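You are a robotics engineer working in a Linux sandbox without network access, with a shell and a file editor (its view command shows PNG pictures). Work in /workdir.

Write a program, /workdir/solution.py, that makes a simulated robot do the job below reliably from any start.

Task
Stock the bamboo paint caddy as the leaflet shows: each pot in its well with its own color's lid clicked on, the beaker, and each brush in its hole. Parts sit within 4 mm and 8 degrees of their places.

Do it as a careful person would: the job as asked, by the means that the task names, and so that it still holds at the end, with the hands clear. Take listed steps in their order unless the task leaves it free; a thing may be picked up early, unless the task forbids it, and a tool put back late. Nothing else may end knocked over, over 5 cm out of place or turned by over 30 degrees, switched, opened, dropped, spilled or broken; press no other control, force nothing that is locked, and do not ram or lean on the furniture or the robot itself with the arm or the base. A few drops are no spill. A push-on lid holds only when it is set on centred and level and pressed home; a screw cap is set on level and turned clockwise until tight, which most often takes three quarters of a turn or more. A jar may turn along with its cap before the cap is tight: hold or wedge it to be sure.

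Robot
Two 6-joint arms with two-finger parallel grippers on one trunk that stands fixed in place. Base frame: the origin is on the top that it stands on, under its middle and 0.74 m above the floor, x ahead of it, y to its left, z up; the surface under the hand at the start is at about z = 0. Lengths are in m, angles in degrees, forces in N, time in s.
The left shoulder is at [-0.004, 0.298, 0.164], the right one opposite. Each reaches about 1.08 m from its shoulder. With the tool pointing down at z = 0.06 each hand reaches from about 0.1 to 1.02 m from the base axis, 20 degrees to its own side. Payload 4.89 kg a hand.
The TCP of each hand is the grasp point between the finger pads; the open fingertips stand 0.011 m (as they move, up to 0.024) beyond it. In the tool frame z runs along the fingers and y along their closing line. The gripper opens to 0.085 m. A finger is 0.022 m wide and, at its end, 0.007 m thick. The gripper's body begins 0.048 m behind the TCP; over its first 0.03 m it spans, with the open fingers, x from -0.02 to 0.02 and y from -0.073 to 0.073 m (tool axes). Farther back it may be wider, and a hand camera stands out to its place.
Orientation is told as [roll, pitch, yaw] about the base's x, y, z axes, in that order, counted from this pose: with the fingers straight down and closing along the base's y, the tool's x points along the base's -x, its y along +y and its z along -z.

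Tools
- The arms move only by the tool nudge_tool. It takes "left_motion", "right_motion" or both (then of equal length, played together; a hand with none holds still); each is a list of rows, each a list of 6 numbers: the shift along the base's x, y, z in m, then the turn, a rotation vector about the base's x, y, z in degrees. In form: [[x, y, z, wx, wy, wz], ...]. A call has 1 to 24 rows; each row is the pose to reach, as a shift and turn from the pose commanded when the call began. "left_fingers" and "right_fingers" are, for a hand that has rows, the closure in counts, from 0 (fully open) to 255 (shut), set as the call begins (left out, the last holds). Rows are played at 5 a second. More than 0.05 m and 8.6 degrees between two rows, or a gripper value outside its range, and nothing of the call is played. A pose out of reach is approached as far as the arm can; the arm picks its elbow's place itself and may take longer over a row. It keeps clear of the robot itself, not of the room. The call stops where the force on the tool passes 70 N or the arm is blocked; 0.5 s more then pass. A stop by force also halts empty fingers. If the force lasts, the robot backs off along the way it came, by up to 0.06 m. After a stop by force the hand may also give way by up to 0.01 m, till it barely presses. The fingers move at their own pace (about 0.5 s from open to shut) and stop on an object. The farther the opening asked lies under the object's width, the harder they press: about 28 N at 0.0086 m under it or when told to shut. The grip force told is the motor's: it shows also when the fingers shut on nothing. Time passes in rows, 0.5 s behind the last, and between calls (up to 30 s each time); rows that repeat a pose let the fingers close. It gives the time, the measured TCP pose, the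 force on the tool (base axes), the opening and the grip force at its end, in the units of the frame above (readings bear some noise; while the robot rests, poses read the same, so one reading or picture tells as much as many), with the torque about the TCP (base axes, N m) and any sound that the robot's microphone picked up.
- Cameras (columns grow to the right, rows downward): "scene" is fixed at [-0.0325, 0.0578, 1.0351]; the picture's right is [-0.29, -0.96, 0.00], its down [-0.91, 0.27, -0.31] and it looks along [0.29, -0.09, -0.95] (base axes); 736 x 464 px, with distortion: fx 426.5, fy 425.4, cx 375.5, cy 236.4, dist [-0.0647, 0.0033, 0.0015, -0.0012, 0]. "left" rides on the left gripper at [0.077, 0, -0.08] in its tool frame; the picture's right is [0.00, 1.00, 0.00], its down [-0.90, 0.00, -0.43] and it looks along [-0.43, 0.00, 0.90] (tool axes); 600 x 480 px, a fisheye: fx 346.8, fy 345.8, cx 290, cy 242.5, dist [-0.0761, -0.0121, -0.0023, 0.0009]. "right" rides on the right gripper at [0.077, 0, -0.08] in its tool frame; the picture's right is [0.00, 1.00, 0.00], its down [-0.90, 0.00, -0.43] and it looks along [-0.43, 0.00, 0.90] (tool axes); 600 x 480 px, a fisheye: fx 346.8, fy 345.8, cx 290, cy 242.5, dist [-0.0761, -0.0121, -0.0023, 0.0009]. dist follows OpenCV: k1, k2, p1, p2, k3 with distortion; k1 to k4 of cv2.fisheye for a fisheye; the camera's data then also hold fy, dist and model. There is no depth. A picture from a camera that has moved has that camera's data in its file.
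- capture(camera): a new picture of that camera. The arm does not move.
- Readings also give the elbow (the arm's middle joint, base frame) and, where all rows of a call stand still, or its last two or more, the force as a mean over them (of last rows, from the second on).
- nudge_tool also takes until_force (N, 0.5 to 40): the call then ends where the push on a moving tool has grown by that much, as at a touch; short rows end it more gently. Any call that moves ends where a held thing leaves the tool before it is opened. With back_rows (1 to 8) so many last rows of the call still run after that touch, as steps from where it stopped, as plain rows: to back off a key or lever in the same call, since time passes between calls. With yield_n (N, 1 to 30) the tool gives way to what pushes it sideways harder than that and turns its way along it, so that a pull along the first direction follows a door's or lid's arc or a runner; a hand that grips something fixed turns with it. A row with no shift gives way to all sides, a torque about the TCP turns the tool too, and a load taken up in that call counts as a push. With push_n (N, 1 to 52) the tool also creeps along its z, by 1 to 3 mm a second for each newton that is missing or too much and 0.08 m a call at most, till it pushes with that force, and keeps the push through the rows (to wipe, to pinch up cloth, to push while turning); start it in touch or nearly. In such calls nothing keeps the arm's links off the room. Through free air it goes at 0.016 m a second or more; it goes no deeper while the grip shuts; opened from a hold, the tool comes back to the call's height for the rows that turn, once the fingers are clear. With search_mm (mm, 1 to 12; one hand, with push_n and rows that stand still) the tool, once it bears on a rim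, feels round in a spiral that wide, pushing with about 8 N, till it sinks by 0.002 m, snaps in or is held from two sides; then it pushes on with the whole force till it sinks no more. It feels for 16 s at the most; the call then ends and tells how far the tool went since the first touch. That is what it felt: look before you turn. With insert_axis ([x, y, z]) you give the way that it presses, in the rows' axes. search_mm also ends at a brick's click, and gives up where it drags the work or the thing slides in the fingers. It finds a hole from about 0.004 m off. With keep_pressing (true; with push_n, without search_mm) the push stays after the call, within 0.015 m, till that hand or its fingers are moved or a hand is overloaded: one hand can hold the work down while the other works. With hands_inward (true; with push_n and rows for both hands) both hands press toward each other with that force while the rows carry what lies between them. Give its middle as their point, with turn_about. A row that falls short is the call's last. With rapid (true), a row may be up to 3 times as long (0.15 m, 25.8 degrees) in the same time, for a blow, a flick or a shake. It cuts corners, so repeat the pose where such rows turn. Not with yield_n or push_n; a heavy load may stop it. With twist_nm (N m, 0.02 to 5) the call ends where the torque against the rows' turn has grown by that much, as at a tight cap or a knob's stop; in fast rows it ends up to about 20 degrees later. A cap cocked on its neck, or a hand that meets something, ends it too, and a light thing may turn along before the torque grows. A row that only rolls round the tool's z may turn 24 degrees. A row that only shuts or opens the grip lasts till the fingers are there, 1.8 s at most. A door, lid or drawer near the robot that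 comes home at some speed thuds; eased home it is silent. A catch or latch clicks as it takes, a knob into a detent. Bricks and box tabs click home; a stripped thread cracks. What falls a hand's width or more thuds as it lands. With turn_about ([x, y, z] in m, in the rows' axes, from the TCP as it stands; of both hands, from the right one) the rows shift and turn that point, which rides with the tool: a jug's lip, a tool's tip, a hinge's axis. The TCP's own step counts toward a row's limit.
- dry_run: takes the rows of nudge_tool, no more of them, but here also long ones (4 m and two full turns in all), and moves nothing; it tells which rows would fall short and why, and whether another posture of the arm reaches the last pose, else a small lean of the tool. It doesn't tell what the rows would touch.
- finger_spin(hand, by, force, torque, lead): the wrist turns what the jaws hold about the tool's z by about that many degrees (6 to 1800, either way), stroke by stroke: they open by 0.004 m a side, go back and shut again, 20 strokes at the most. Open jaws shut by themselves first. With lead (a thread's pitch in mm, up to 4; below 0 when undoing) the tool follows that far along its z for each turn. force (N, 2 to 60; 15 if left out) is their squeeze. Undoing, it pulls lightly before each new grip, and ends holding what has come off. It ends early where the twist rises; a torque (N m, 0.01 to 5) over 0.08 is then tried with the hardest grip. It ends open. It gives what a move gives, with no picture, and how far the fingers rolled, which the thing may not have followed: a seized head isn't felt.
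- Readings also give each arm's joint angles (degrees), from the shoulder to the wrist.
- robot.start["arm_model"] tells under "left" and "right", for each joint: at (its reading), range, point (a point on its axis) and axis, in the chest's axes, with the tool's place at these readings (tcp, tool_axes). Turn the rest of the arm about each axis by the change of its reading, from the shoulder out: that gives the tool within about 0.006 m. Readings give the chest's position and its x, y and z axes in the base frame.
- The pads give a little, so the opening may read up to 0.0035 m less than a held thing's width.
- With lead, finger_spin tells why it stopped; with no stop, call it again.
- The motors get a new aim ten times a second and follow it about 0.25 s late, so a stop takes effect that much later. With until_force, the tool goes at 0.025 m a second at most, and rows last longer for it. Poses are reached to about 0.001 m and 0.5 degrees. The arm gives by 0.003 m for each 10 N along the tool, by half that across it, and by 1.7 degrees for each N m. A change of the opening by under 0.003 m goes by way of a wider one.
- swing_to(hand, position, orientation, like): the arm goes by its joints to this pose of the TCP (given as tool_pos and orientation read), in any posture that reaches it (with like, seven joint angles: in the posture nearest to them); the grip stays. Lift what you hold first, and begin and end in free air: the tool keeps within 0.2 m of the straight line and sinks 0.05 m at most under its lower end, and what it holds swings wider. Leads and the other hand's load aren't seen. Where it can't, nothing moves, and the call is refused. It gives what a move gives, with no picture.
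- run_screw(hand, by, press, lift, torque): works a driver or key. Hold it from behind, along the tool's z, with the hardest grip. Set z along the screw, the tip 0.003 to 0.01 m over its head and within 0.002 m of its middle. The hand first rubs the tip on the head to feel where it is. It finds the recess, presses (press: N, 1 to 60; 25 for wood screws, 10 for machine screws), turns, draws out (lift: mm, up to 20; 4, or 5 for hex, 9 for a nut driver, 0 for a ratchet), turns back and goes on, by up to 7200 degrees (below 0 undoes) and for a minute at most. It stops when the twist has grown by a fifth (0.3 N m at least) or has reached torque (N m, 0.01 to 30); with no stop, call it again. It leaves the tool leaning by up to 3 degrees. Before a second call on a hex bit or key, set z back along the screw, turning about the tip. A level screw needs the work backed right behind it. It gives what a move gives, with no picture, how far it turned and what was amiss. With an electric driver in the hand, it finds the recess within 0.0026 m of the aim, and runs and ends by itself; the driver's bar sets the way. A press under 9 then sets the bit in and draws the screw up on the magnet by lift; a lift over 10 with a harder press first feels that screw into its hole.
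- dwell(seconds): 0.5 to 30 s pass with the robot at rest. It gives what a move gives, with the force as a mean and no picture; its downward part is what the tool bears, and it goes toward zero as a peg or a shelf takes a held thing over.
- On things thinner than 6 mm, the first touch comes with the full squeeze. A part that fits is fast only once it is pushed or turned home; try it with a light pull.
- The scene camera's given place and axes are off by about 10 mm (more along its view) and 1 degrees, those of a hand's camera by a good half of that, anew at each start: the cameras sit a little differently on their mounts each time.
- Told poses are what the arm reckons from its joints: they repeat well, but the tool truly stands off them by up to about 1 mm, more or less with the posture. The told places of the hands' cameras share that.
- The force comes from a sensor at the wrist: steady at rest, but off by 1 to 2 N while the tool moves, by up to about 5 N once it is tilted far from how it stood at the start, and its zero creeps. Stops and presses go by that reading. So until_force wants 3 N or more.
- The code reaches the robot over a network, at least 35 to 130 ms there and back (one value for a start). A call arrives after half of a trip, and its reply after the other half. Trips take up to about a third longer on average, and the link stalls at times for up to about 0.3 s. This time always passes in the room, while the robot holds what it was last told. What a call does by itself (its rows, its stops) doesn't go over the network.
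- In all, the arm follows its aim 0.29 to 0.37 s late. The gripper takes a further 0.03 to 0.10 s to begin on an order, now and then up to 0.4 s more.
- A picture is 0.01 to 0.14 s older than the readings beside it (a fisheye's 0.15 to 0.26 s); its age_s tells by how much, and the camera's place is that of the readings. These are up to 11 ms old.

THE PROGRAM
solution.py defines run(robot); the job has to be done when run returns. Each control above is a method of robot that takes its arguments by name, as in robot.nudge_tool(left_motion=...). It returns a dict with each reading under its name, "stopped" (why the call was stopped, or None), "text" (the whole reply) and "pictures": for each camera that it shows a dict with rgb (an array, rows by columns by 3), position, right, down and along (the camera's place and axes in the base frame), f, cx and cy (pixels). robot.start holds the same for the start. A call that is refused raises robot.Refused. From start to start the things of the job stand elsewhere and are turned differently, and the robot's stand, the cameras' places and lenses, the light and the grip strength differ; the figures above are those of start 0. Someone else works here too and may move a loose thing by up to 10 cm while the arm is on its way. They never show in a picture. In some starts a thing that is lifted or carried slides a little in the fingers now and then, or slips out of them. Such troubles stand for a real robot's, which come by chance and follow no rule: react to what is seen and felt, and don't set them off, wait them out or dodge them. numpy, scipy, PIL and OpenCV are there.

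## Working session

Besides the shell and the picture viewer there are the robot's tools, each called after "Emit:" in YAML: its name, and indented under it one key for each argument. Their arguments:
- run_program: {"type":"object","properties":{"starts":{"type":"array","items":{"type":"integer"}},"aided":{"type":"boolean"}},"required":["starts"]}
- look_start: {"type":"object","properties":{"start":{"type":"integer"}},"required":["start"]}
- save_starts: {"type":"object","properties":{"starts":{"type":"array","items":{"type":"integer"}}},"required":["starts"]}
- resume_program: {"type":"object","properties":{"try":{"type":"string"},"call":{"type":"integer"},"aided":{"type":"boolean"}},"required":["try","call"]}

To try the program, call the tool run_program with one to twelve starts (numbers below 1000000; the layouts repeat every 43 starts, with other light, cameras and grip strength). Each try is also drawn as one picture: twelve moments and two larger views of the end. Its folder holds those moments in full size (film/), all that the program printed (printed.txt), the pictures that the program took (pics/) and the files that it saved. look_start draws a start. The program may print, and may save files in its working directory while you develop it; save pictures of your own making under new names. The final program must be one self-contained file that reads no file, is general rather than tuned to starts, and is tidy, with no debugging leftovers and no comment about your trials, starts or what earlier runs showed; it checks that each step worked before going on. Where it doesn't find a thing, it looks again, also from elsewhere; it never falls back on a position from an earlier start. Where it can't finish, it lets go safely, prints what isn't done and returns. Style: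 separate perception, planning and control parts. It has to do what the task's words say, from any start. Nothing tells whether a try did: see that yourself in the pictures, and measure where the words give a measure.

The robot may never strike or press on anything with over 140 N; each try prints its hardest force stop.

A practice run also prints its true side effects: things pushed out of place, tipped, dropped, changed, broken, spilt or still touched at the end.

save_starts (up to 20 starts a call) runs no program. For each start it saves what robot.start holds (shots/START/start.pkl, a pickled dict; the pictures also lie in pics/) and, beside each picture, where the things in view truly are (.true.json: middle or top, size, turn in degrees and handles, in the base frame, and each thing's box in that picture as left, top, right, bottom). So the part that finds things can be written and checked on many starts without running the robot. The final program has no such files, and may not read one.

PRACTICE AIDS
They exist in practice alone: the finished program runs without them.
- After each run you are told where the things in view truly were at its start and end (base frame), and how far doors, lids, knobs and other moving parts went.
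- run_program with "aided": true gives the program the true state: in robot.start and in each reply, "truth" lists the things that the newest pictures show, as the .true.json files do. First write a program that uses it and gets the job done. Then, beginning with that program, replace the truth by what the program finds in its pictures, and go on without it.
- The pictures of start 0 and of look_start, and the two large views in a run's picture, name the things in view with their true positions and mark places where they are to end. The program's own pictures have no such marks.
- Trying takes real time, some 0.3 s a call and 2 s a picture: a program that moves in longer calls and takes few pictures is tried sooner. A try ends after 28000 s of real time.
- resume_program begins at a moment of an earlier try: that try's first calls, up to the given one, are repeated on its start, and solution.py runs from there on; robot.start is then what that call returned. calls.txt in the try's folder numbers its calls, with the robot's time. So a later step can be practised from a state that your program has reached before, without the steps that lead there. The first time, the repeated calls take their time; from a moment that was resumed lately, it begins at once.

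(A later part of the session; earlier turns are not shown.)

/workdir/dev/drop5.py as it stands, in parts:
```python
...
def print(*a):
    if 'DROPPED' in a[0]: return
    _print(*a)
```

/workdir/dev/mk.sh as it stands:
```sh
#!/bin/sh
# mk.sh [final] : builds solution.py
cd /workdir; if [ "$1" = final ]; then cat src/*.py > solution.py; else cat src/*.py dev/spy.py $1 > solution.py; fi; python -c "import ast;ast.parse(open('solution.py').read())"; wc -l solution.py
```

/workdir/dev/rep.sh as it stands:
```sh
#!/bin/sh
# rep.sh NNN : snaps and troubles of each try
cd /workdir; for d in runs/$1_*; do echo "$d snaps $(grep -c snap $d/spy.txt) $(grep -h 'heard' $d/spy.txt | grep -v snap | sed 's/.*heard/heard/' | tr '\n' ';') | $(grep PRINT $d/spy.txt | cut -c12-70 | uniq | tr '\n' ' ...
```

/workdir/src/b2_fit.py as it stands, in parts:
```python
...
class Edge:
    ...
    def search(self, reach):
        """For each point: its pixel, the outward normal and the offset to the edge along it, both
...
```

```bash
cd /workdir; for d in runs/02[3-9]_* runs/030_*; do echo -n "$(grep -c 'capture.*review' $d/spy.txt)/$(sed -n '/capture.*review/,$p' $d/spy.txt | grep -c RELOCATE) "; done; echo; cat runs/02[3-9]_*/spy.txt | grep -A1 "capture g stock advance" | grep "fit confirm" | python -c "
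import sys,re,collections,numpy as np
D=collections.defaultdict(list)
for l in sys.stdin:
    m=re.search(r\"\('(\w+)', '(\w+)'\) \[.*?\] \[(.*?)\] \[.*?\] sup (\S+)\",l)
    d=np.linalg.norm([float(x) for x in m[3].split()]);D[m[1],m[2]].append((d,float(m[4])))
for k,v in sorted(D.items()):
    v=np.array(v);print(k,len(v),'off',np.sort(v[:,0])[::-1][:9].round(1),'sup',np.sort(v[:,1])[:4])
"
```

```text
1/0 2/0 1/0 2/0 1/0 1/0 2/0 2/0 1/0 1/0 2/0 1/0 1/0 1/0 1/0 1/0 1/0 1/0 1/0 1/0 2/0 0/0 1/0 2/0 0/0 0/0 0/0 2/0 1/0 1/0 2/0 2/0 1/0 2/0 1/0 2/0 1/0 1/0 1/0 1/0 1/0 2/0 1/0 2/0 1/0 1/0 2/0 2/0 1/0 1/0 1/0 2/0 1/0 2/0 2/0 1/0 2/0 5/1 1/0 2/0 1/0 1/0 
('beaker', 'white') 53 off [1.2 0.9 0.9 0.8 0.8 0.8 0.8 0.7 0.7] sup [0.93 0.95 0.95 0.95]
('brush', 'blue') 53 off [2.  1.4 1.  1.  0.9 0.8 0.8 0.8 0.8] sup [0.91 0.95 0.95 0.95]
('brush', 'green') 56 off [6.2 5.1 5.1 3.4 1.2 1.  0.9 0.8 0.8] sup [0.22 0.39 0.74 0.81]
('brush', 'red') 57 off [7.2 7.1 6.9 6.1 5.3 3.9 3.8 3.  2.5] sup [0.25 0.33 0.34 0.36]
('lid', 'black') 53 off [1.2 1.2 1.2 1.1 1.1 1.1 1.1 1.  1. ] sup [0.73 0.73 0.73 0.73]
('lid', 'blue') 52 off [1.4 1.3 1.3 1.1 1.1 1.1 1.  1.  1. ] sup [0.82 0.82 0.85 0.87]
('lid', 'orange') 50 off [2.1 1.7 1.7 1.5 1.5 1.4 1.4 1.3 1.2] sup [0.82 0.85 0.87 0.87]
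('lid', 'pink') 53 off [1.7 1.5 1.5 1.4 1.3 1.3 1.3 1.3 1.3] sup [0.77 0.8  0.82 0.82]
('lid', 'purple') 53 off [1.8 1.6 1.5 1.5 1.4 1.4 1.4 1.3 1.2] sup [0.87 0.88 0.88 0.88]
('lid', 'teal') 53 off [1.6 1.4 1.4 1.3 1.3 1.2 1.2 1.1 1.1] sup [0.7  0.7  0.72 0.72]
('lid', 'yellow') 53 off [1.7 1.5 1.5 1.4 1.4 1.4 1.3 1.3 1.3] sup [0.77 0.8  0.8  0.8 ]
('pot', 'black') 53 off [1.3 0.9 0.9 0.9 0.8 0.7 0.7 0.7 0.7] sup [0.84 0.85 0.86 0.86]
('pot', 'blue') 53 off [1.2 1.2 1.1 0.9 0.6 0.6 0.6 0.6 0.6] sup [0.85 0.86 0.86 0.86]
('pot', 'orange') 52 off [1.2 1.  0.9 0.8 0.8 0.7 0.7 0.6 0.6] sup [0.86 0.86 0.86 0.86]
('pot', 'pink') 53 off [1.1 1.  0.9 0.9 0.8 0.8 0.8 0.8 0.8] sup [0.75 0.81 0.83 0.84]
('pot', 'purple') 53 off [1.3 1.  0.9 0.9 0.8 0.8 0.7 0.7 0.7] sup [0.84 0.85 0.85 0.86]
('pot', 'teal') 53 off [1.2 1.  0.9 0.8 0.8 0.8 0.8 0.7 0.7] sup [0.59 0.84 0.84 0.85]
('pot', 'yellow') 53 off [1.3 1.1 1.  1.  0.9 0.9 0.9 0.9 0.9] sup [0.56 0.6  0.84 0.84]
```

```bash
cd /workdir; sed -n '/capture.*review/,$p' runs/030_start2/spy.txt | grep -E "#|capture" | cut -c1-130 | head -50
```

```text
834 capture work review look_at
   # caddy [264.9 -66.4  70.3]
   # fit confirm ('lid', 'black') [234.2 -51.3  38.6] [-0.6 -2.  -0.1] [ 0. -0.] sup 0.73 view 1.00
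   # fit confirm ('lid', 'teal') [ 213.1 -111.7   38.7] [ 0.2 -1.2 -0. ] [ 0. -0.] sup 0.73 view 1.00
   # fit confirm ('lid', 'blue') [ 190.3 -172.2   38.7] [-0.7 -0.6 -0. ] [ 0. -0.] sup 0.85 view 0.85
   # fit confirm ('lid', 'purple') [324.  -13.5  38.7] [-0.6 -1.2 -0. ] [ 0. -0.] sup 0.82 view 1.00
   # fit confirm ('lid', 'pink') [302.4 -73.5  38.7] [-0.2 -0.  -0. ] [-0. -0.] sup 0.72 view 1.00
   # fit confirm ('lid', 'orange') [ 279.5 -135.8   38.7] [-1.2 -1.1  0. ] [-0.  0.] sup 0.70 view 1.00
   # fit confirm ('lid', 'yellow') [ 258.2 -196.7   38.7] [-0.6 -0.8  0. ] [-0.   0.1] sup 0.92 view 1.00
   # fit confirm ('beaker', 'white') [256.8  13.4   8. ] [-1.  -1.4 -0. ] [0. 0.] sup 1.00 view 1.00
   # fit confirm ('brush', 'green') [314.2  61.7   8. ] [4.2 1.9 0. ] [-0.1  0.1] sup 0.50 view 1.00
   # fit confirm ('brush', 'red') [267.2  75.2   8. ] [ 0.4 -0.1 -0. ] [-0. -0.] sup 1.00 view 1.00
837 capture work review look_at
   # caddy [264.6 -67.6  70.2]
   # fit confirm ('brush', 'green') [311.6  58.2   8. ] [ 1.7 -0.4  0. ] [-0. -0.] sup 0.14 view 1.00
840 capture work review look_at
   # caddy [265.  -67.2  70.3]
   # fit confirm ('brush', 'green') [314.9  60.9   8. ] [4.7 1.9 0. ] [-0.   0.1] sup 0.42 view 1.00
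843 capture work review look_at
   # caddy [265.  -67.2  70.3]
   # fit confirm ('brush', 'green') [308.6  59.5   8. ] [-1.6  0.5  0. ] [ 0. -0.] sup 0.00 view 0.00
847 capture work review look_at
   # caddy [265.1 -67.2  70.3]
   # fit confirm ('brush', 'green') [314.3  60.4   8. ] [4.1 1.5 0. ] [ 0.1 -0.1] sup 0.45 view 1.00
850 capture relocate sweep look_at
   # fit confirm ('brush', 'green') [313.6  62.3   8. ] [ 3.4  3.3 -0. ] [0. 0.] sup 0.20 view 1.00
   # fit confirm ('brush', 'green') [310.2  58.9   8. ] [ 0.  0. -0.] [ 0. -4.] sup 0.00 view 0.00
   # fit confirm ('brush', 'green') [310.6  65.7   8. ] [ 0.3  6.8 -0. ] [ 3.5 -2. ] sup 0.31 view 1.00
   # fit confirm ('brush', 'green') [311.9  59.4   8. ] [1.6 0.4 0. ] [3.6 2.1] sup 0.60 view 1.00
853 capture relocate look_round look_at
856 capture relocate look_round look_at
859 capture relocate look_round look_at
   # RELOCATE ('brush', 'green') (array([317.6,  62.2,  76.3]), 7, True) ([0.317, 0.062, 0.078], 7)
867 capture advance _dseat seat
   # load ('brush', 'green') moved [ 0.7  0.1 -0.1] [-0.4 -0. ] tilt 2.3 sup 0.95
   # caddy [264.8 -66.8  70.3]
   # touch ('brush', 'green') short -1.2 off [ 0.3 -0.6]
875 capture g stock advance
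   # fit confirm ('brush', 'green') [310.2  59.    8. ] [ 0.2 -0.4  0. ] [-0. -0.] sup 1.00 view 1.00
   # STOCKED (('brush', 'green'),) True 139
   # PRINT Not done: blue brush
```

```bash
cd /workdir; sh dev/mk.sh final; python - <<'E'
import ast,re,collections,builtins
s=open('solution.py').read();t=ast.parse(s)
uses=collections.Counter()
for n in ast.walk(t):
    if isinstance(n,ast.Name) and isinstance(n.ctx,ast.Load): uses[n.id]+=1
    if isinstance(n,ast.Attribute) and isinstance(n.ctx,ast.Load): uses[n.attr]+=1
defs=set()
for n in ast.walk(t):
    if isinstance(n,(ast.FunctionDef,ast.ClassDef)): defs.add(n.name)
    if isinstance(n,ast.Name) and isinstance(n.ctx,ast.Store): defs.add(n.id)
    if isinstance(n,ast.Attribute) and isinstance(n.ctx,ast.Store): defs.add(n.attr)
    if isinstance(n,ast.alias): defs.add(n.asname or n.name)
    if isinstance(n,ast.arg): defs.add(n.arg)
    if isinstance(n,ast.ExceptHandler) and n.name: defs.add(n.name)
print('unused',[d for d in defs if not uses[d]])
print('undefined',{n.id for n in ast.walk(t) if isinstance(n,ast.Name) and n.id not in defs and not hasattr(builtins,n.id)})
# per function: unused args/locals, and globals that are not defined
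import symtable
top=symtable.symtable(s,'s','exec');G={x.get_name() for x in top.get_symbols() if x.is_assigned() or x.is_imported() or x.is_namespace()}
def walk(tb):
    for x in tb.get_symbols():
        if x.is_global() and x.get_name() not in G and not hasattr(builtins,x.get_name()): print('BAD global',tb.get_name(),x.get_name())
    for c in tb.get_children(): walk(c)
walk(top)
for f in ast.walk(t):
    if isinstance(f,ast.FunctionDef):
        L={n.id for n in ast.walk(f) if isinstance(n,ast.Name) and isinstance(n.ctx,ast.Load)}
        D={n.id for n in ast.walk(f) if isinstance(n,ast.Name) and isinstance(n.ctx,ast.Store)}|{a.arg for a in f.args.args}
        if D-L-{'_'}: print(f.name,D-L-{'_'})
print(collections.Counter(len(l)//10*10 for l in s.split('\n') if len(l)>120))
print([l for l in s.split('\n') if '#' in l and '=====' not in l])
E
python --version
```

```text
2152 solution.py
unused ['__init__', 'run', 'PAINTS', '_']
undefined set()
Counter({120: 25, 130: 11})
['# The kit and the robot', "# The caddy's own frame has x toward the brush holes and y toward the beaker's row.", '# Lines that show on the parts, as (height above the foot, radius).', '# Perception', '# Planning', '# Control', '# The job']
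Python 3.13.15
```

```bash
cd /workdir; grep -n PAINTS src/*.py | head; sed -i '/^PAINTS = /d' src/a_head.py; cat runs/019_*/spy.txt runs/02[0-79]_*/spy.txt | grep PRINT | sed -E 's/.*PRINT (\w+ )?(pot|lid|brush|beaker|caddy)/\2/' | cut -c1-60 | sort | uniq -c | sort -rn; for d in runs/019_* runs/02[0-79]_* runs/030_*; do python - $d <<'E'
import sys,re,numpy as np
L=open(sys.argv[1]+'/spy.txt').read().split('\n');C=[];k=0
for l in L:
    if 'STOCKED' in l:k+=1
    m=re.search(r'# (?:caddy|SURVEY) \[(.*?)\]',l)
    if m:
        c=np.array([float(x) for x in m[1].split()])
        if C and np.linalg.norm(c[:2]-C[-1][:2])>8: print(sys.argv[1],k,C[-1],c)
        C.append(c)
E
done
```

```text
src/a_head.py:51:PAINTS = BACK_ROW + FRONT_ROW
     54 caddy is stocked.
     32 brush: neither hand can bring it to its place
     21 pot: it moved while the hand came down
     17 pot: it needs another approach
     11 pot: neither hand can bring it to its place
     11 brush: it does not show in its place
      7 lid: it was not found
      7    # PRINT Not done: black pot, teal pot, blue pot, purple p
      4 pot: it is not where it was
      2 pot: there is no room to set it down
      2 pot: stopped in row 9 (left hand): the held thing left the t
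      2 pot: it does not go home
      2 brush: it was not found
      2    # PRINT Not done: red brush
      1 pot: the caddy was not where it had been
      1 pot: stopped in row 6 (right hand): the held thing left the 
      1 pot: stopped in row 11 (right hand): the held thing left the
      1 pot: stopped in row 11 (left hand): the held thing left the 
      1 pot: it has turned in the fingers
      1 pot: it cannot be made out in the fingers
      1 lid: it needs another approach
      1 caddy: the fingers met something on their way down
      1 caddy: the caddy was not where it had been
      1 caddy: stopped in row 3 (right hand): the held thing left th
      1 beaker: it was not found
      1    # PRINT [18.9 21.8  7.2] 0.034
      1    # PRINT [ 11.1  34.8 -14.8] 0.011
      1    # PRINT [  7.7  40.2 -16.9] 0.02
      1    # PRINT Not done: orange pot, orange lid
      1    # PRINT Not done: black lid, teal lid, blue lid, purple l
      1    # PRINT 0.042392185500853496
      1    # PRINT 0.03951360843739951
      1    # PRINT 0.03550721807728063
      1    # PRINT 0.02434287897038942
      1    # PRINT 0.023250114450074605
      1    # PRINT 0.022520491783058233
      1    # PRINT 0.005740988841383771
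runs/019_start61 0 [ 263.9 -174.7  176.5] [ 263.  -165.5  169.3]
runs/023_start91 0 [ 246.6 -202.2  194.9] [ 247.6 -193.7  193.2]
runs/023_start92 0 [ 183.5 -115.3  264. ] [201.7 -98.8 270.4]
runs/023_start98 0 [ 201.2 -187.1  190. ] [ 222.5 -161.6  175.4]
runs/026_start177 0 [ 246.2 -202.7  194.8] [ 332.9 -183.4  194.7]
runs/029_start220 0 [ 246.2 -202.7  194.6] [ 254.9 -162.8  178.2]
```

```bash
cd /workdir; sed -n 200,204p runs/029_start247/calls.txt | cut -c1-250; grep -c snap runs/029_start247/calls.txt; sh dev/mk.sh final; cd dev; OMP_NUM_THREADS=1 timeout 550 python pl3.py 2>&1 | tail -5 | cut -c1-200
```

```text
200 311.3 s nudge_tool
201 312.6 s nudge_tool
202 316.0 s nudge_tool
203 317.6 s nudge_tool
204 318.9 s nudge_tool
0
2151 solution.py
38 0.000 L L L L L20 L L L L R L L L L L R R R 11s
39 0.000 L L L L L L L L L R L L L L L R R R 11s
40 0.000 L10 L L L R R L L L L L L L R10 R R R R 15s
41 0.000 L-10 L10 L L L L L L L R L-10 L L L L R R R 14s
42 0.000 L L L R R R R R R R L L L L L R R R 11s
```

```bash
cd /workdir; sh dev/mk.sh
```

```text
2211 solution.py
```

Emit:
run_program:
  starts: [306,307,313,319,321,325,302,303,304,305,308,309]

```text
start 306: the program ran to its end; ended at 710 s after 439 calls; force stops 0; side effects: none; picture: runs/031_start306/film.png
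truly, at the start (base frame, m): bamboo paint caddy middle [0.246, -0.203, 0.012], turned -165.0 degrees; yellow paint pot middle [0.504, -0.04, 0.018], turned -169.0 degrees; orange paint pot middle [0.403, 0.141, 0.018], turned 103.0 degrees; pink paint pot middle [0.31, 0.152, 0.018], turned 136.0 degrees; purple paint pot middle [0.263, -0.031, 0.018], turned -111.0 degrees; blue paint pot middle [0.378, -0.031, 0.018], turned -162.0 degrees; teal paint pot middle [0.369, 0.063, 0.018], turned -131.0 degrees; black paint pot middle [0.17, 0.004, 0.018], turned 38.0 degrees; white beaker middle [0.495, -0.25, 0.031], turned 174.0 degrees; red mop brush middle [0.503, -0.539, 0.081], turned -105.0 degrees; green filbert brush middle [0.445, -0.523, 0.076], turned -105.0 degrees; blue detail brush middle [0.56, -0.555, 0.071], turned -105.0 degrees; yellow pot lid middle [0.279, -0.448, 0.024], turned -91.0 degrees; orange pot lid middle [0.202, -0.368, 0.024], turned -91.0 degrees; pink pot lid middle [0.436, -0.372, 0.024], turned -91.0 degrees; purple pot lid middle [0.201, -0.446, 0.024], turned -91.0 degrees
truly, at the end (base frame, m): bamboo paint caddy middle [0.253, -0.161, 0.012], turned 179.0 degrees; yellow paint pot middle [0.377, -0.126, 0.026], turned -179.0 degrees; orange paint pot middle [0.312, -0.125, 0.026], turned 83.0 degrees; pink paint pot middle [0.249, -0.124, 0.026], turned 125.0 degrees; purple paint pot middle [0.182, -0.122, 0.026], turned -112.0 degrees; blue paint pot middle [0.376, -0.198, 0.026], turned 168.0 degrees; teal paint pot middle [0.311, -0.197, 0.026], turned -151.0 degrees; black paint pot middle [0.246, -0.195, 0.026], turned -1.0 degrees; white beaker middle [0.179, -0.194, 0.039], turned -145.0 degrees; red mop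 brush middle [0.118, -0.204, 0.083], turned 5.0 degrees; green filbert brush middle [0.12, -0.158, 0.078], turned -5.0 degrees; blue detail brush middle [0.12, -0.112, 0.073], turned -25.0 degrees; yellow pot lid middle [0.377, -0.126, 0.043], turned -61.0 degrees; orange pot lid middle [0.312, -0.125, 0.043], turned 10.0 degrees; pink pot lid middle [0.249, -0.124, 0.043], turned -72.0 degrees; purple pot lid middle [0.182, -0.122, 0.043], turned 6.0 degrees
The caddy is stocked.

start 307: the program ran to its end; ended at 688 s after 429 calls; force stops 0; side effects: none; picture: runs/031_start307/film.png
truly, at the start (base frame, m): bamboo paint caddy middle [0.183, -0.115, 0.012], turned -96.0 degrees; yellow paint pot middle [0.238, 0.206, 0.018], turned -71.0 degrees; orange paint pot middle [0.294, 0.094, 0.018], turned 49.0 degrees; pink paint pot middle [0.087, 0.11, 0.018], turned -14.0 degrees; purple paint pot middle [0.427, -0.145, 0.018], turned -26.0 degrees; blue paint pot middle [0.444, 0.044, 0.018], turned -165.0 degrees; teal paint pot middle [0.501, 0.223, 0.018], turned 3.0 degrees; black paint pot middle [0.479, 0.133, 0.018], turned 60.0 degrees; white beaker middle [0.342, -0.182, 0.031], turned -32.0 degrees; red mop brush middle [0.271, -0.498, 0.081], turned -86.0 degrees; green filbert brush middle [0.211, -0.502, 0.076], turned -86.0 degrees; blue detail brush middle [0.331, -0.494, 0.071], turned -86.0 degrees; yellow pot lid middle [0.277, -0.418, 0.024], turned -92.0 degrees; orange pot lid middle [0.201, -0.338, 0.024], turned -92.0 degrees; pink pot lid middle [0.435, -0.345, 0.024], turned -92.0 degrees; purple pot lid middle [0.199, -0.416, 0.024], turned -92.0 degrees
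truly, at the end (base frame, m): bamboo paint caddy middle [0.202, -0.094, 0.012], turned -89.0 degrees; yellow paint pot middle [0.16, 0.028, 0.026], turned -110.0 degrees; blue paint pot middle [0.233, 0.031, 0.026], turned -131.0 degrees; white beaker middle [0.237, -0.168, 0.039], turned -52.0 degrees; red mop brush middle [0.251, -0.227, 0.083], turned -66.0 degrees; green filbert brush middle [0.205, -0.229, 0.078], turned 94.0 degrees; blue detail brush middle [0.159, -0.23, 0.073], turned -76.0 degrees; yellow pot lid middle [0.16, 0.028, 0.043], turned -82.0 degrees; orange pot lid middle [0.162, -0.036, 0.043], turned -32.0 degrees; pink pot lid middle [0.164, -0.102, 0.043], turned -92.0 degrees; purple pot lid middle [0.166, -0.166, 0.043], turned -22.0 degrees; blue pot lid middle [0.233, 0.031, 0.043], turned 18.0 degrees; teal pot lid middle [0.234, -0.034, 0.043], turned -72.0 degrees; black pot lid middle [0.236, -0.099, 0.043], turned -102.0 degrees; bright orange tile middle [0.446, 0.488, 0.012], turned -90.0 degrees; dark purple tile middle [0.448, 0.37, 0.012], turned -90.0 degrees
blue pot: it moved while the hand came down
blue pot: it needs another approach
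The caddy is stocked.

start 313: the program ran to its end; ended at 811 s after 475 calls; force stops 0; side effects: none; picture: runs/031_start313/film.png
truly, at the start (base frame, m): bamboo paint caddy middle [0.202, -0.186, 0.012], turned -170.0 degrees; yellow paint pot middle [0.114, 0.082, 0.018], turned -127.0 degrees; orange paint pot middle [0.289, -0.008, 0.018], turned -1.0 degrees; pink paint pot middle [0.293, 0.202, 0.018], turned -18.0 degrees; purple paint pot middle [0.427, -0.09, 0.018], turned -133.0 degrees; blue paint pot middle [0.328, 0.101, 0.018], turned -133.0 degrees; teal paint pot middle [0.231, 0.067, 0.018], turned -119.0 degrees; black paint pot middle [0.113, -0.021, 0.018], turned 92.0 degrees; white beaker middle [0.61, 0.065, 0.031], turned 45.0 degrees; red mop brush middle [0.339, -0.546, 0.081], turned -86.0 degrees; green filbert brush middle [0.279, -0.55, 0.076], turned -86.0 degrees; blue detail brush middle [0.399, -0.542, 0.071], turned -86.0 degrees; yellow pot lid middle [0.289, -0.463, 0.024], turned -93.0 degrees; orange pot lid middle [0.216, -0.38, 0.024], turned -93.0 degrees; pink pot lid middle [0.45, -0.394, 0.024], turned -93.0 degrees; purple pot lid middle [0.211, -0.458, 0.024], turned -93.0 degrees
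truly, at the end (base frame, m): bamboo paint caddy middle [0.214, -0.152, 0.012], turned 176.0 degrees; yellow paint pot middle [0.34, -0.124, 0.026], turned -60.0 degrees; orange paint pot middle [0.275, -0.119, 0.026], turned -14.0 degrees; pink paint pot middle [0.211, -0.114, 0.026], turned -36.0 degrees; blue paint pot middle [0.336, -0.195, 0.026], turned -164.0 degrees; teal paint pot middle [0.271, -0.191, 0.026], turned -159.0 degrees; black paint pot middle [0.205, -0.185, 0.026], turned 112.0 degrees; white beaker middle [0.137, -0.18, 0.039], turned 45.0 degrees; red mop brush middle [0.077, -0.187, 0.083], turned 44.0 degrees; green filbert brush middle [0.081, -0.141, 0.078], turned 4.0 degrees; blue detail brush middle [0.084, -0.096, 0.073], turned 14.0 degrees; yellow pot lid middle [0.34, -0.124, 0.043], turned -64.0 degrees; orange pot lid middle [0.275, -0.119, 0.043], turned -13.0 degrees; pink pot lid middle [0.211, -0.114, 0.043], turned -44.0 degrees; purple pot lid middle [0.145, -0.109, 0.043], turned 27.0 degrees; blue pot lid middle [0.336, -0.195, 0.043], turned 17.0 degrees
yellow pot: stopped in row 6 (right hand): the held thing left the tool; the commanded pos
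The caddy is stocked.

start 319: the program ran to its end; ended at 665 s after 398 calls; force stops 0; side effects: none; picture: runs/031_start319/film.png
truly, at the start (base frame, m): bamboo paint caddy middle [0.264, -0.175, 0.012], turned 177.0 degrees; yellow paint pot middle [0.129, 0.004, 0.018], turned 124.0 degrees; orange paint pot middle [0.345, 0.011, 0.018], turned -152.0 degrees; pink paint pot middle [0.469, 0.1, 0.018], turned -162.0 degrees; purple paint pot middle [0.101, 0.128, 0.018], turned -3.0 degrees; blue paint pot middle [0.3, 0.181, 0.018], turned 2.0 degrees; teal paint pot middle [0.265, 0.103, 0.018], turned -97.0 degrees; black paint pot middle [0.568, 0.246, 0.018], turned 67.0 degrees; white beaker middle [0.227, 0.007, 0.031], turned 77.0 degrees; red mop brush middle [0.486, -0.494, 0.081], turned -94.0 degrees; green filbert brush middle [0.426, -0.49, 0.076], turned -94.0 degrees; blue detail brush middle [0.546, -0.498, 0.071], turned -94.0 degrees; yellow pot lid middle [0.34, -0.403, 0.024], turned -94.0 degrees; orange pot lid middle [0.268, -0.319, 0.024], turned -94.0 degrees; pink pot lid middle [0.501, -0.337, 0.024], turned -94.0 degrees; purple pot lid middle [0.262, -0.397, 0.024], turned -94.0 degrees
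truly, at the end (base frame, m): bamboo paint caddy middle [0.264, -0.175, 0.012], turned 177.0 degrees; purple paint pot middle [0.195, -0.133, 0.026], turned -3.0 degrees; blue paint pot middle [0.386, -0.217, 0.026], turned -48.0 degrees; teal paint pot middle [0.32, -0.213, 0.026], turned -137.0 degrees; black paint pot middle [0.256, -0.209, 0.026], turned 47.0 degrees; white beaker middle [0.188, -0.204, 0.039], turned 66.0 degrees; red mop brush middle [0.128, -0.212, 0.083], turned 26.0 degrees; green filbert brush middle [0.13, -0.167, 0.078], turned -4.0 degrees; blue detail brush middle [0.133, -0.12, 0.073], turned -13.0 degrees; yellow pot lid middle [0.391, -0.145, 0.043], turned -74.0 degrees; orange pot lid middle [0.325, -0.141, 0.043], turned -75.0 degrees; pink pot lid middle [0.26, -0.138, 0.043], turned -84.0 degrees; purple pot lid middle [0.195, -0.133, 0.043], turned -94.0 degrees; blue pot lid middle [0.386, -0.217, 0.043], turned -35.0 degrees; teal pot lid middle [0.32, -0.213, 0.043], turned -34.0 degrees; black pot lid middle [0.256, -0.209, 0.043], turned -34.0 degrees
The caddy is stocked.

start 321: the program ran to its end; ended at 720 s after 456 calls; force stops 0; side effects: none; picture: runs/031_start321/film.png
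truly, at the start (base frame, m): bamboo paint caddy middle [0.404, -0.371, 0.012], turned -86.0 degrees; yellow paint pot middle [0.248, -0.366, 0.018], turned 172.0 degrees; orange paint pot middle [0.229, -0.282, 0.018], turned 93.0 degrees; pink paint pot middle [0.315, -0.069, 0.018], turned -134.0 degrees; purple paint pot middle [0.201, -0.065, 0.018], turned 56.0 degrees; blue paint pot middle [0.367, -0.142, 0.018], turned -82.0 degrees; teal paint pot middle [0.137, -0.254, 0.018], turned 123.0 degrees; black paint pot middle [0.132, -0.165, 0.018], turned -164.0 degrees; white beaker middle [0.461, -0.122, 0.031], turned 100.0 degrees; red mop brush middle [0.531, -0.7, 0.081], turned -76.0 degrees; green filbert brush middle [0.473, -0.714, 0.076], turned -76.0 degrees; blue detail brush middle [0.589, -0.686, 0.071], turned -76.0 degrees; yellow pot lid middle [0.242, -0.665, 0.024], turned -92.0 degrees; orange pot lid middle [0.166, -0.585, 0.024], turned -92.0 degrees; pink pot lid middle [0.4, -0.593, 0.024], turned -92.0 degrees; purple pot lid middle [0.164, -0.663, 0.024], turned -92.0 degrees
truly, at the end (base frame, m): bamboo paint caddy middle [0.404, -0.371, 0.012], turned -86.0 degrees; yellow paint pot middle [0.357, -0.25, 0.026], turned -177.0 degrees; orange paint pot middle [0.362, -0.316, 0.026], turned 103.0 degrees; pink paint pot middle [0.367, -0.381, 0.026], turned 164.0 degrees; purple paint pot middle [0.372, -0.446, 0.026], turned -18.0 degrees; blue paint pot middle [0.428, -0.245, 0.026], turned -73.0 degrees; teal paint pot middle [0.434, -0.31, 0.026], turned 43.0 degrees; black paint pot middle [0.439, -0.375, 0.026], turned 146.0 degrees; white beaker middle [0.444, -0.442, 0.039], turned 40.0 degrees; red mop brush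 middle [0.461, -0.502, 0.083], turned -56.0 degrees; green filbert brush middle [0.415, -0.505, 0.078], turned -86.0 degrees; blue detail brush middle [0.369, -0.509, 0.073], turned -117.0 degrees; yellow pot lid middle [0.357, -0.25, 0.043], turned 38.0 degrees; orange pot lid middle [0.362, -0.316, 0.043], turned -82.0 degrees; pink pot lid middle [0.367, -0.381, 0.043], turned -92.0 degrees; purple pot lid middle [0.372, -0.446, 0.043], turned -3.0 degrees
pink pot: it moved while the hand came down
pink pot: it needs another approach
The caddy is stocked.

start 325: the program ran to its end; ended at 676 s after 446 calls; force stops 0; side effects: none; picture: runs/031_start325/film.png
truly, at the start (base frame, m): bamboo paint caddy middle [0.271, -0.079, 0.012], turned 2.0 degrees; yellow paint pot middle [0.349, 0.313, 0.018], turned 63.0 degrees; orange paint pot middle [0.269, 0.308, 0.018], turned 141.0 degrees; pink paint pot middle [0.296, 0.142, 0.018], turned 41.0 degrees; blue paint pot middle [0.195, 0.166, 0.018], turned -77.0 degrees; black paint pot middle [0.38, 0.058, 0.018], turned 69.0 degrees; white beaker middle [0.607, 0.175, 0.031], turned 18.0 degrees; red mop brush middle [0.262, -0.382, 0.081], turned -89.0 degrees; green filbert brush middle [0.202, -0.383, 0.076], turned -89.0 degrees; blue detail brush middle [0.322, -0.381, 0.071], turned -89.0 degrees; yellow pot lid middle [0.256, -0.312, 0.024], turned -91.0 degrees; orange pot lid middle [0.18, -0.232, 0.024], turned -91.0 degrees; pink pot lid middle [0.414, -0.238, 0.024], turned -91.0 degrees; purple pot lid middle [0.178, -0.31, 0.024], turned -91.0 degrees; blue pot lid middle [0.334, -0.314, 0.024], turned -91.0 degrees; teal pot lid middle [0.258, -0.234, 0.024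], turned -91.0 degrees
truly, at the end (base frame, m): bamboo paint caddy middle [0.271, -0.079, 0.012], turned 2.0 degrees; yellow paint pot middle [0.149, -0.122, 0.026], turned 54.0 degrees; orange paint pot middle [0.213, -0.12, 0.026], turned 121.0 degrees; pink paint pot middle [0.279, -0.118, 0.026], turned 20.0 degrees; purple paint pot middle [0.343, -0.115, 0.026], turned 74.0 degrees; blue paint pot middle [0.146, -0.05, 0.026], turned -97.0 degrees; teal paint pot middle [0.211, -0.048, 0.026], turned -93.0 degrees; black paint pot middle [0.276, -0.046, 0.026], turned 69.0 degrees; white beaker middle [0.343, -0.043, 0.039], turned 18.0 degrees; red mop brush middle [0.403, -0.029, 0.083], turned -78.0 degrees; green filbert brush middle [0.405, -0.074, 0.078], turned -39.0 degrees; blue detail brush middle [0.407, -0.12, 0.073], turned -100.0 degrees; yellow pot lid middle [0.149, -0.122, 0.043], turned -11.0 degrees; orange pot lid middle [0.213, -0.12, 0.043], turned -61.0 degrees; pink pot lid middle [0.279, -0.118, 0.043], turned -80.0 degrees; purple pot lid middle [0.343, -0.115, 0.043], turned -32.0 degrees
purple pot: it moved while the hand came down
purple pot: it is not where it was
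green brush: it does not show in its place
The caddy is stocked.

start 302: the program ran to its end; ended at 672 s after 422 calls; force stops 0; side effects: none; picture: runs/031_start302/film.png
truly, at the start (base frame, m): bamboo paint caddy middle [0.296, -0.184, 0.012], turned 13.0 degrees; yellow paint pot middle [0.176, 0.14, 0.018], turned -17.0 degrees; orange paint pot middle [0.131, 0.0, 0.018], turned -100.0 degrees; pink paint pot middle [0.336, 0.12, 0.018], turned -86.0 degrees; purple paint pot middle [0.351, 0.051, 0.018], turned -60.0 degrees; blue paint pot middle [0.49, -0.007, 0.018], turned 27.0 degrees; teal paint pot middle [0.237, -0.003, 0.018], turned 22.0 degrees; black paint pot middle [0.415, 0.138, 0.018], turned -129.0 degrees; white beaker middle [0.498, 0.215, 0.031], turned -114.0 degrees; red mop brush middle [0.435, -0.49, 0.081], turned -92.0 degrees; green filbert brush middle [0.375, -0.488, 0.076], turned -92.0 degrees; blue detail brush middle [0.495, -0.492, 0.071], turned -92.0 degrees; yellow pot lid middle [0.342, -0.413, 0.024], turned -91.0 degrees; orange pot lid middle [0.265, -0.333, 0.024], turned -91.0 degrees; pink pot lid middle [0.499, -0.337, 0.024], turned -91.0 degrees; purple pot lid middle [0.264, -0.411, 0.024], turned -91.0 degrees
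truly, at the end (base frame, m): bamboo paint caddy middle [0.296, -0.184, 0.012], turned 13.0 degrees; yellow paint pot middle [0.183, -0.25, 0.026], turned -27.0 degrees; orange paint pot middle [0.246, -0.234, 0.026], turned -120.0 degrees; pink paint pot middle [0.311, -0.219, 0.026], turned -126.0 degrees; purple paint pot middle [0.374, -0.205, 0.026], turned -121.0 degrees; blue paint pot middle [0.167, -0.179, 0.026], turned 37.0 degrees; teal paint pot middle [0.23, -0.165, 0.026], turned 2.0 degrees; black paint pot middle [0.294, -0.15, 0.026], turned -149.0 degrees; white beaker middle [0.36, -0.133, 0.039], turned -133.0 degrees; red mop brush middle [0.416, -0.108, 0.083], turned 19.0 degrees; green filbert brush middle [0.426, -0.153, 0.078], turned 8.0 degrees; blue detail brush middle [0.437, -0.198, 0.073], turned -49.0 degrees; yellow pot lid middle [0.183, -0.25, 0.043], turned -91.0 degrees; orange pot lid middle [0.246, -0.234, 0.043], turned -61.0 degrees; pink pot lid middle [0.311, -0.219, 0.043], turned -81.0 degrees; purple pot lid middle [0.374, -0.205, 0.043], turned -81.0 degrees
The caddy is stocked.

start 303: the program ran to its end; ended at 617 s after 390 calls; force stops 0; side effects: none; picture: runs/031_start303/film.png
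truly, at the start (base frame, m): bamboo paint caddy middle [0.264, -0.067, 0.012], turned 70.0 degrees; yellow paint pot middle [0.126, 0.275, 0.018], turned 135.0 degrees; orange paint pot middle [0.458, 0.141, 0.018], turned -94.0 degrees; pink paint pot middle [0.25, 0.205, 0.018], turned -173.0 degrees; purple paint pot middle [0.372, 0.184, 0.018], turned 74.0 degrees; blue paint pot middle [0.127, 0.157, 0.018], turned 33.0 degrees; teal paint pot middle [0.396, 0.266, 0.018], turned -74.0 degrees; black paint pot middle [0.479, 0.077, 0.018], turned 7.0 degrees; white beaker middle [0.645, 0.216, 0.031], turned -169.0 degrees; red mop brush middle [0.378, -0.453, 0.081], turned -89.0 degrees; blue detail brush middle [0.438, -0.453, 0.071], turned -89.0 degrees; yellow pot lid middle [0.338, -0.367, 0.024], turned -89.0 degrees; orange pot lid middle [0.258, -0.291, 0.024], turned -89.0 degrees; pink pot lid middle [0.492, -0.285, 0.024], turned -89.0 degrees; purple pot lid middle [0.26, -0.369, 0.024], turned -89.0 degrees; blue pot lid middle [0.416, -0.365, 0.024], turned -89.0 degrees
truly, at the end (base frame, m): bamboo paint caddy middle [0.264, -0.067, 0.012], turned 70.0 degrees; yellow paint pot middle [0.258, -0.197, 0.026], turned -25.0 degrees; orange paint pot middle [0.28, -0.136, 0.026], turned -136.0 degrees; pink paint pot middle [0.302, -0.075, 0.026], turned 157.0 degrees; purple paint pot middle [0.324, -0.014, 0.026], turned 55.0 degrees; blue paint pot middle [0.189, -0.172, 0.026], turned 3.0 degrees; teal paint pot middle [0.213, -0.111, 0.026], turned -84.0 degrees; black paint pot middle [0.234, -0.05, 0.026], turned -23.0 degrees; white beaker middle [0.257, 0.014, 0.039], turned 162.0 degrees; red mop brush middle [0.267, 0.074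, 0.083], turned -59.0 degrees; green filbert brush middle [0.31, 0.059, 0.078], turned -70.0 degrees; blue detail brush middle [0.353, 0.044, 0.073], turned -19.0 degrees; yellow pot lid middle [0.258, -0.197, 0.043], turned -100.0 degrees; orange pot lid middle [0.28, -0.136, 0.043], turned -101.0 degrees; pink pot lid middle [0.302, -0.075, 0.043], turned -119.0 degrees; purple pot lid middle [0.324, -0.014, 0.043], turned -98.0 degrees
The caddy is stocked.

start 304: the program ran to its end; ended at 665 s after 416 calls; force stops 0; side effects: none; picture: runs/031_start304/film.png
truly, at the start (base frame, m): bamboo paint caddy middle [0.38, -0.065, 0.012], turned -90.0 degrees; yellow paint pot middle [0.237, 0.036, 0.018], turned 124.0 degrees; orange paint pot middle [0.104, 0.129, 0.018], turned -25.0 degrees; pink paint pot middle [0.51, 0.183, 0.018], turned 66.0 degrees; purple paint pot middle [0.205, -0.125, 0.018], turned 107.0 degrees; blue paint pot middle [0.502, -0.027, 0.018], turned -40.0 degrees; teal paint pot middle [0.22, 0.174, 0.018], turned 179.0 degrees; black paint pot middle [0.354, 0.143, 0.018], turned -172.0 degrees; white beaker middle [0.369, 0.235, 0.031], turned 164.0 degrees; red mop brush middle [0.381, -0.444, 0.081], turned -87.0 degrees; green filbert brush middle [0.321, -0.447, 0.076], turned -87.0 degrees; blue detail brush middle [0.441, -0.441, 0.071], turned -87.0 degrees; yellow pot lid middle [0.263, -0.362, 0.024], turned -86.0 degrees; orange pot lid middle [0.18, -0.29, 0.024], turned -86.0 degrees; pink pot lid middle [0.413, -0.274, 0.024], turned -86.0 degrees; purple pot lid middle [0.185, -0.368, 0.024], turned -86.0 degrees
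truly, at the end (base frame, m): bamboo paint caddy middle [0.38, -0.065, 0.012], turned -90.0 degrees; yellow paint pot middle [0.342, 0.058, 0.026], turned 145.0 degrees; orange paint pot middle [0.343, -0.006, 0.026], turned -16.0 degrees; pink paint pot middle [0.342, -0.071, 0.026], turned 25.0 degrees; purple paint pot middle [0.342, -0.136, 0.026], turned 117.0 degrees; blue paint pot middle [0.414, 0.059, 0.026], turned -40.0 degrees; teal paint pot middle [0.414, -0.006, 0.026], turned 170.0 degrees; white beaker middle [0.414, -0.139, 0.039], turned 123.0 degrees; red mop brush middle [0.426, -0.198, 0.083], turned -37.0 degrees; green filbert brush middle [0.38, -0.198, 0.078], turned -48.0 degrees; blue detail brush middle [0.334, -0.199, 0.073], turned -47.0 degrees; yellow pot lid middle [0.342, 0.058, 0.043], turned -65.0 degrees; orange pot lid middle [0.343, -0.006, 0.043], turned -27.0 degrees; pink pot lid middle [0.342, -0.071, 0.043], turned -86.0 degrees; purple pot lid middle [0.342, -0.136, 0.043], turned -6.0 degrees; blue pot lid middle [0.414, 0.059, 0.043], turned -86.0 degrees
The caddy is stocked.

start 305: the program ran to its end; ended at 596 s after 395 calls; force stops 0; side effects: none; picture: runs/031_start305/film.png
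truly, at the start (base frame, m): bamboo paint caddy middle [0.385, -0.084, 0.012], turned -90.0 degrees; yellow paint pot middle [0.458, 0.137, 0.018], turned 112.0 degrees; orange paint pot middle [0.063, 0.174, 0.018], turned -174.0 degrees; pink paint pot middle [0.244, 0.083, 0.018], turned 171.0 degrees; purple paint pot middle [0.128, -0.096, 0.018], turned 131.0 degrees; blue paint pot middle [0.148, 0.116, 0.018], turned -170.0 degrees; teal paint pot middle [0.301, 0.203, 0.018], turned -121.0 degrees; black paint pot middle [0.406, 0.252, 0.018], turned 33.0 degrees; white beaker middle [0.545, 0.255, 0.031], turned -75.0 degrees; red mop brush middle [0.453, -0.44, 0.081], turned -102.0 degrees; green filbert brush middle [0.394, -0.428, 0.076], turned -102.0 degrees; blue detail brush middle [0.512, -0.453, 0.071], turned -102.0 degrees; yellow pot lid middle [0.336, -0.36, 0.024], turned -90.0 degrees; orange pot lid middle [0.258, -0.282, 0.024], turned -90.0 degrees; pink pot lid middle [0.492, -0.282, 0.024], turned -90.0 degrees; purple pot lid middle [0.258, -0.36, 0.024], turned -90.0 degrees
truly, at the end (base frame, m): bamboo paint caddy middle [0.385, -0.084, 0.012], turned -90.0 degrees; yellow paint pot middle [0.348, 0.04, 0.026], turned 113.0 degrees; orange paint pot middle [0.347, -0.024, 0.026], turned 145.0 degrees; pink paint pot middle [0.348, -0.091, 0.026], turned 141.0 degrees; purple paint pot middle [0.348, -0.156, 0.026], turned 82.0 degrees; blue paint pot middle [0.418, 0.041, 0.026], turned 171.0 degrees; teal paint pot middle [0.42, -0.025, 0.026], turned -157.0 degrees; black paint pot middle [0.42, -0.09, 0.026], turned 14.0 degrees; white beaker middle [0.42, -0.158, 0.039], turned -96.0 degrees; red mop brush middle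 [0.433, -0.217, 0.083], turned -62.0 degrees; green filbert brush middle [0.386, -0.217, 0.078], turned -53.0 degrees; blue detail brush middle [0.34, -0.218, 0.073], turned -63.0 degrees; yellow pot lid middle [0.348, 0.04, 0.043], turned -70.0 degrees; orange pot lid middle [0.347, -0.024, 0.043], turned -81.0 degrees; pink pot lid middle [0.348, -0.091, 0.043], turned -40.0 degrees; purple pot lid middle [0.348, -0.156, 0.043], turned -89.0 degrees
The caddy is stocked.

start 308: the program ran to its end; ended at 650 s after 418 calls; force stops 0; side effects: none; picture: runs/031_start308/film.png
truly, at the start (base frame, m): bamboo paint caddy middle [0.359, -0.137, 0.012], turned -90.0 degrees; yellow paint pot middle [0.229, 0.028, 0.018], turned -32.0 degrees; orange paint pot middle [0.525, 0.207, 0.018], turned -94.0 degrees; pink paint pot middle [0.133, -0.128, 0.018], turned 180.0 degrees; purple paint pot middle [0.218, -0.096, 0.018], turned 176.0 degrees; blue paint pot middle [0.136, -0.003, 0.018], turned -82.0 degrees; teal paint pot middle [0.323, 0.113, 0.018], turned 106.0 degrees; black paint pot middle [0.096, 0.2, 0.018], turned -92.0 degrees; white beaker middle [0.413, 0.093, 0.031], turned 61.0 degrees; red mop brush middle [0.324, -0.546, 0.081], turned -92.0 degrees; green filbert brush middle [0.264, -0.544, 0.076], turned -92.0 degrees; blue detail brush middle [0.384, -0.548, 0.071], turned -92.0 degrees; yellow pot lid middle [0.281, -0.469, 0.024], turned -88.0 degrees; orange pot lid middle [0.201, -0.394, 0.024], turned -88.0 degrees; pink pot lid middle [0.435, -0.386, 0.024], turned -88.0 degrees; purple pot lid middle [0.203, -0.472, 0.024], turned -88.0 degrees
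truly, at the end (base frame, m): bamboo paint caddy middle [0.359, -0.138, 0.012], turned -90.0 degrees; yellow paint pot middle [0.32, -0.014, 0.026], turned -41.0 degrees; orange paint pot middle [0.32, -0.08, 0.026], turned -104.0 degrees; pink paint pot middle [0.32, -0.144, 0.026], turned 160.0 degrees; purple paint pot middle [0.322, -0.209, 0.026], turned 156.0 degrees; blue paint pot middle [0.392, -0.013, 0.026], turned 177.0 degrees; teal paint pot middle [0.392, -0.079, 0.026], turned 106.0 degrees; white beaker middle [0.393, -0.212, 0.039], turned 52.0 degrees; red mop brush middle [0.406, -0.271, 0.083], turned -22.0 degrees; green filbert brush middle [0.36, -0.271, 0.078], turned -62.0 degrees; blue detail brush middle [0.314, -0.271, 0.073], turned -72.0 degrees; yellow pot lid middle [0.32, -0.014, 0.043], turned -68.0 degrees; orange pot lid middle [0.32, -0.08, 0.043], turned 2.0 degrees; pink pot lid middle [0.32, -0.144, 0.043], turned -88.0 degrees; purple pot lid middle [0.322, -0.209, 0.043], turned 1.0 degrees; blue pot lid middle [0.392, -0.013, 0.043], turned 52.0 degrees
The caddy is stocked.

start 309: the program ran to its end; ended at 611 s after 401 calls; force stops 0; side effects: none; picture: runs/031_start309/film.png
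truly, at the start (base frame, m): bamboo paint caddy middle [0.445, -0.053, 0.012], turned -87.0 degrees; yellow paint pot middle [0.339, 0.192, 0.018], turned 36.0 degrees; orange paint pot middle [0.382, 0.29, 0.018], turned 177.0 degrees; pink paint pot middle [0.273, 0.027, 0.018], turned -126.0 degrees; purple paint pot middle [0.3, -0.165, 0.018], turned -78.0 degrees; blue paint pot middle [0.246, -0.083, 0.018], turned -96.0 degrees; teal paint pot middle [0.534, 0.252, 0.018], turned 100.0 degrees; black paint pot middle [0.168, -0.09, 0.018], turned 5.0 degrees; white beaker middle [0.458, 0.278, 0.031], turned -89.0 degrees; red mop brush middle [0.382, -0.452, 0.081], turned -93.0 degrees; green filbert brush middle [0.322, -0.449, 0.076], turned -93.0 degrees; blue detail brush middle [0.442, -0.455, 0.071], turned -93.0 degrees; yellow pot lid middle [0.309, -0.372, 0.024], turned -87.0 degrees; orange pot lid middle [0.227, -0.298, 0.024], turned -87.0 degrees; pink pot lid middle [0.461, -0.286, 0.024], turned -87.0 degrees; purple pot lid middle [0.231, -0.376, 0.024], turned -87.0 degrees
truly, at the end (base frame, m): bamboo paint caddy middle [0.445, -0.053, 0.012], turned -87.0 degrees; yellow paint pot middle [0.4, 0.069, 0.026], turned 25.0 degrees; orange paint pot middle [0.404, 0.004, 0.026], turned -162.0 degrees; pink paint pot middle [0.407, -0.061, 0.026], turned -145.0 degrees; purple paint pot middle [0.411, -0.126, 0.026], turned -78.0 degrees; blue paint pot middle [0.473, 0.073, 0.026], turned -96.0 degrees; teal paint pot middle [0.476, 0.008, 0.026], turned 120.0 degrees; black paint pot middle [0.479, -0.057, 0.026], turned -15.0 degrees; white beaker middle [0.482, -0.125, 0.039], turned -138.0 degrees; red mop brush middle [0.498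, -0.184, 0.083], turned -33.0 degrees; green filbert brush middle [0.452, -0.186, 0.078], turned -53.0 degrees; blue detail brush middle [0.406, -0.189, 0.073], turned -63.0 degrees; yellow pot lid middle [0.4, 0.069, 0.043], turned -98.0 degrees; orange pot lid middle [0.404, 0.004, 0.043], turned -7.0 degrees; pink pot lid middle [0.407, -0.061, 0.043], turned -86.0 degrees; purple pot lid middle [0.411, -0.126, 0.043], turned -77.0 degrees
The caddy is stocked.
```

```bash
cd /workdir && cat dev/mk.sh && sh dev/rep.sh 031 | tail -60; sh dev/mk.sh final; wc -l solution.py; grep -n -i "spy\|open(\|pickle\|imwrite" solution.py | head
```

```text
#!/bin/sh
# mk.sh [final] : builds solution.py
cd /workdir; if [ "$1" = final ]; then cat src/*.py > solution.py; else cat src/*.py dev/spy.py $1 > solution.py; fi; python -c "import ast;ast.parse(open('solution.py').read())"; wc -l solution.py
runs/031_start302 snaps 7  | The caddy is stocked.;
runs/031_start303 snaps 7  | The caddy is stocked.;
runs/031_start304 snaps 7  | The caddy is stocked.;
runs/031_start305 snaps 7  | The caddy is stocked.;
runs/031_start306 snaps 7  | The caddy is stocked.;
runs/031_start307 snaps 7  | blue pot: it moved while the hand came down;blue pot: it needs another approach;The caddy is stocked.;
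runs/031_start308 snaps 7  | The caddy is stocked.;
runs/031_start309 snaps 7  | The caddy is stocked.;
runs/031_start313 snaps 7  | yellow pot: stopped in row 6 (right hand): the held thing l;The caddy is stocked.;
runs/031_start319 snaps 7  | The caddy is stocked.;
runs/031_start321 snaps 7  | pink pot: it moved while the hand came down;pink pot: it needs another approach;The caddy is stocked.;
runs/031_start325 snaps 7  | purple pot: it moved while the hand came down;purple pot: it is not where it was;green brush: it does not show in its place;The caddy is stocked.;
2151 solution.py
2151 solution.py
```

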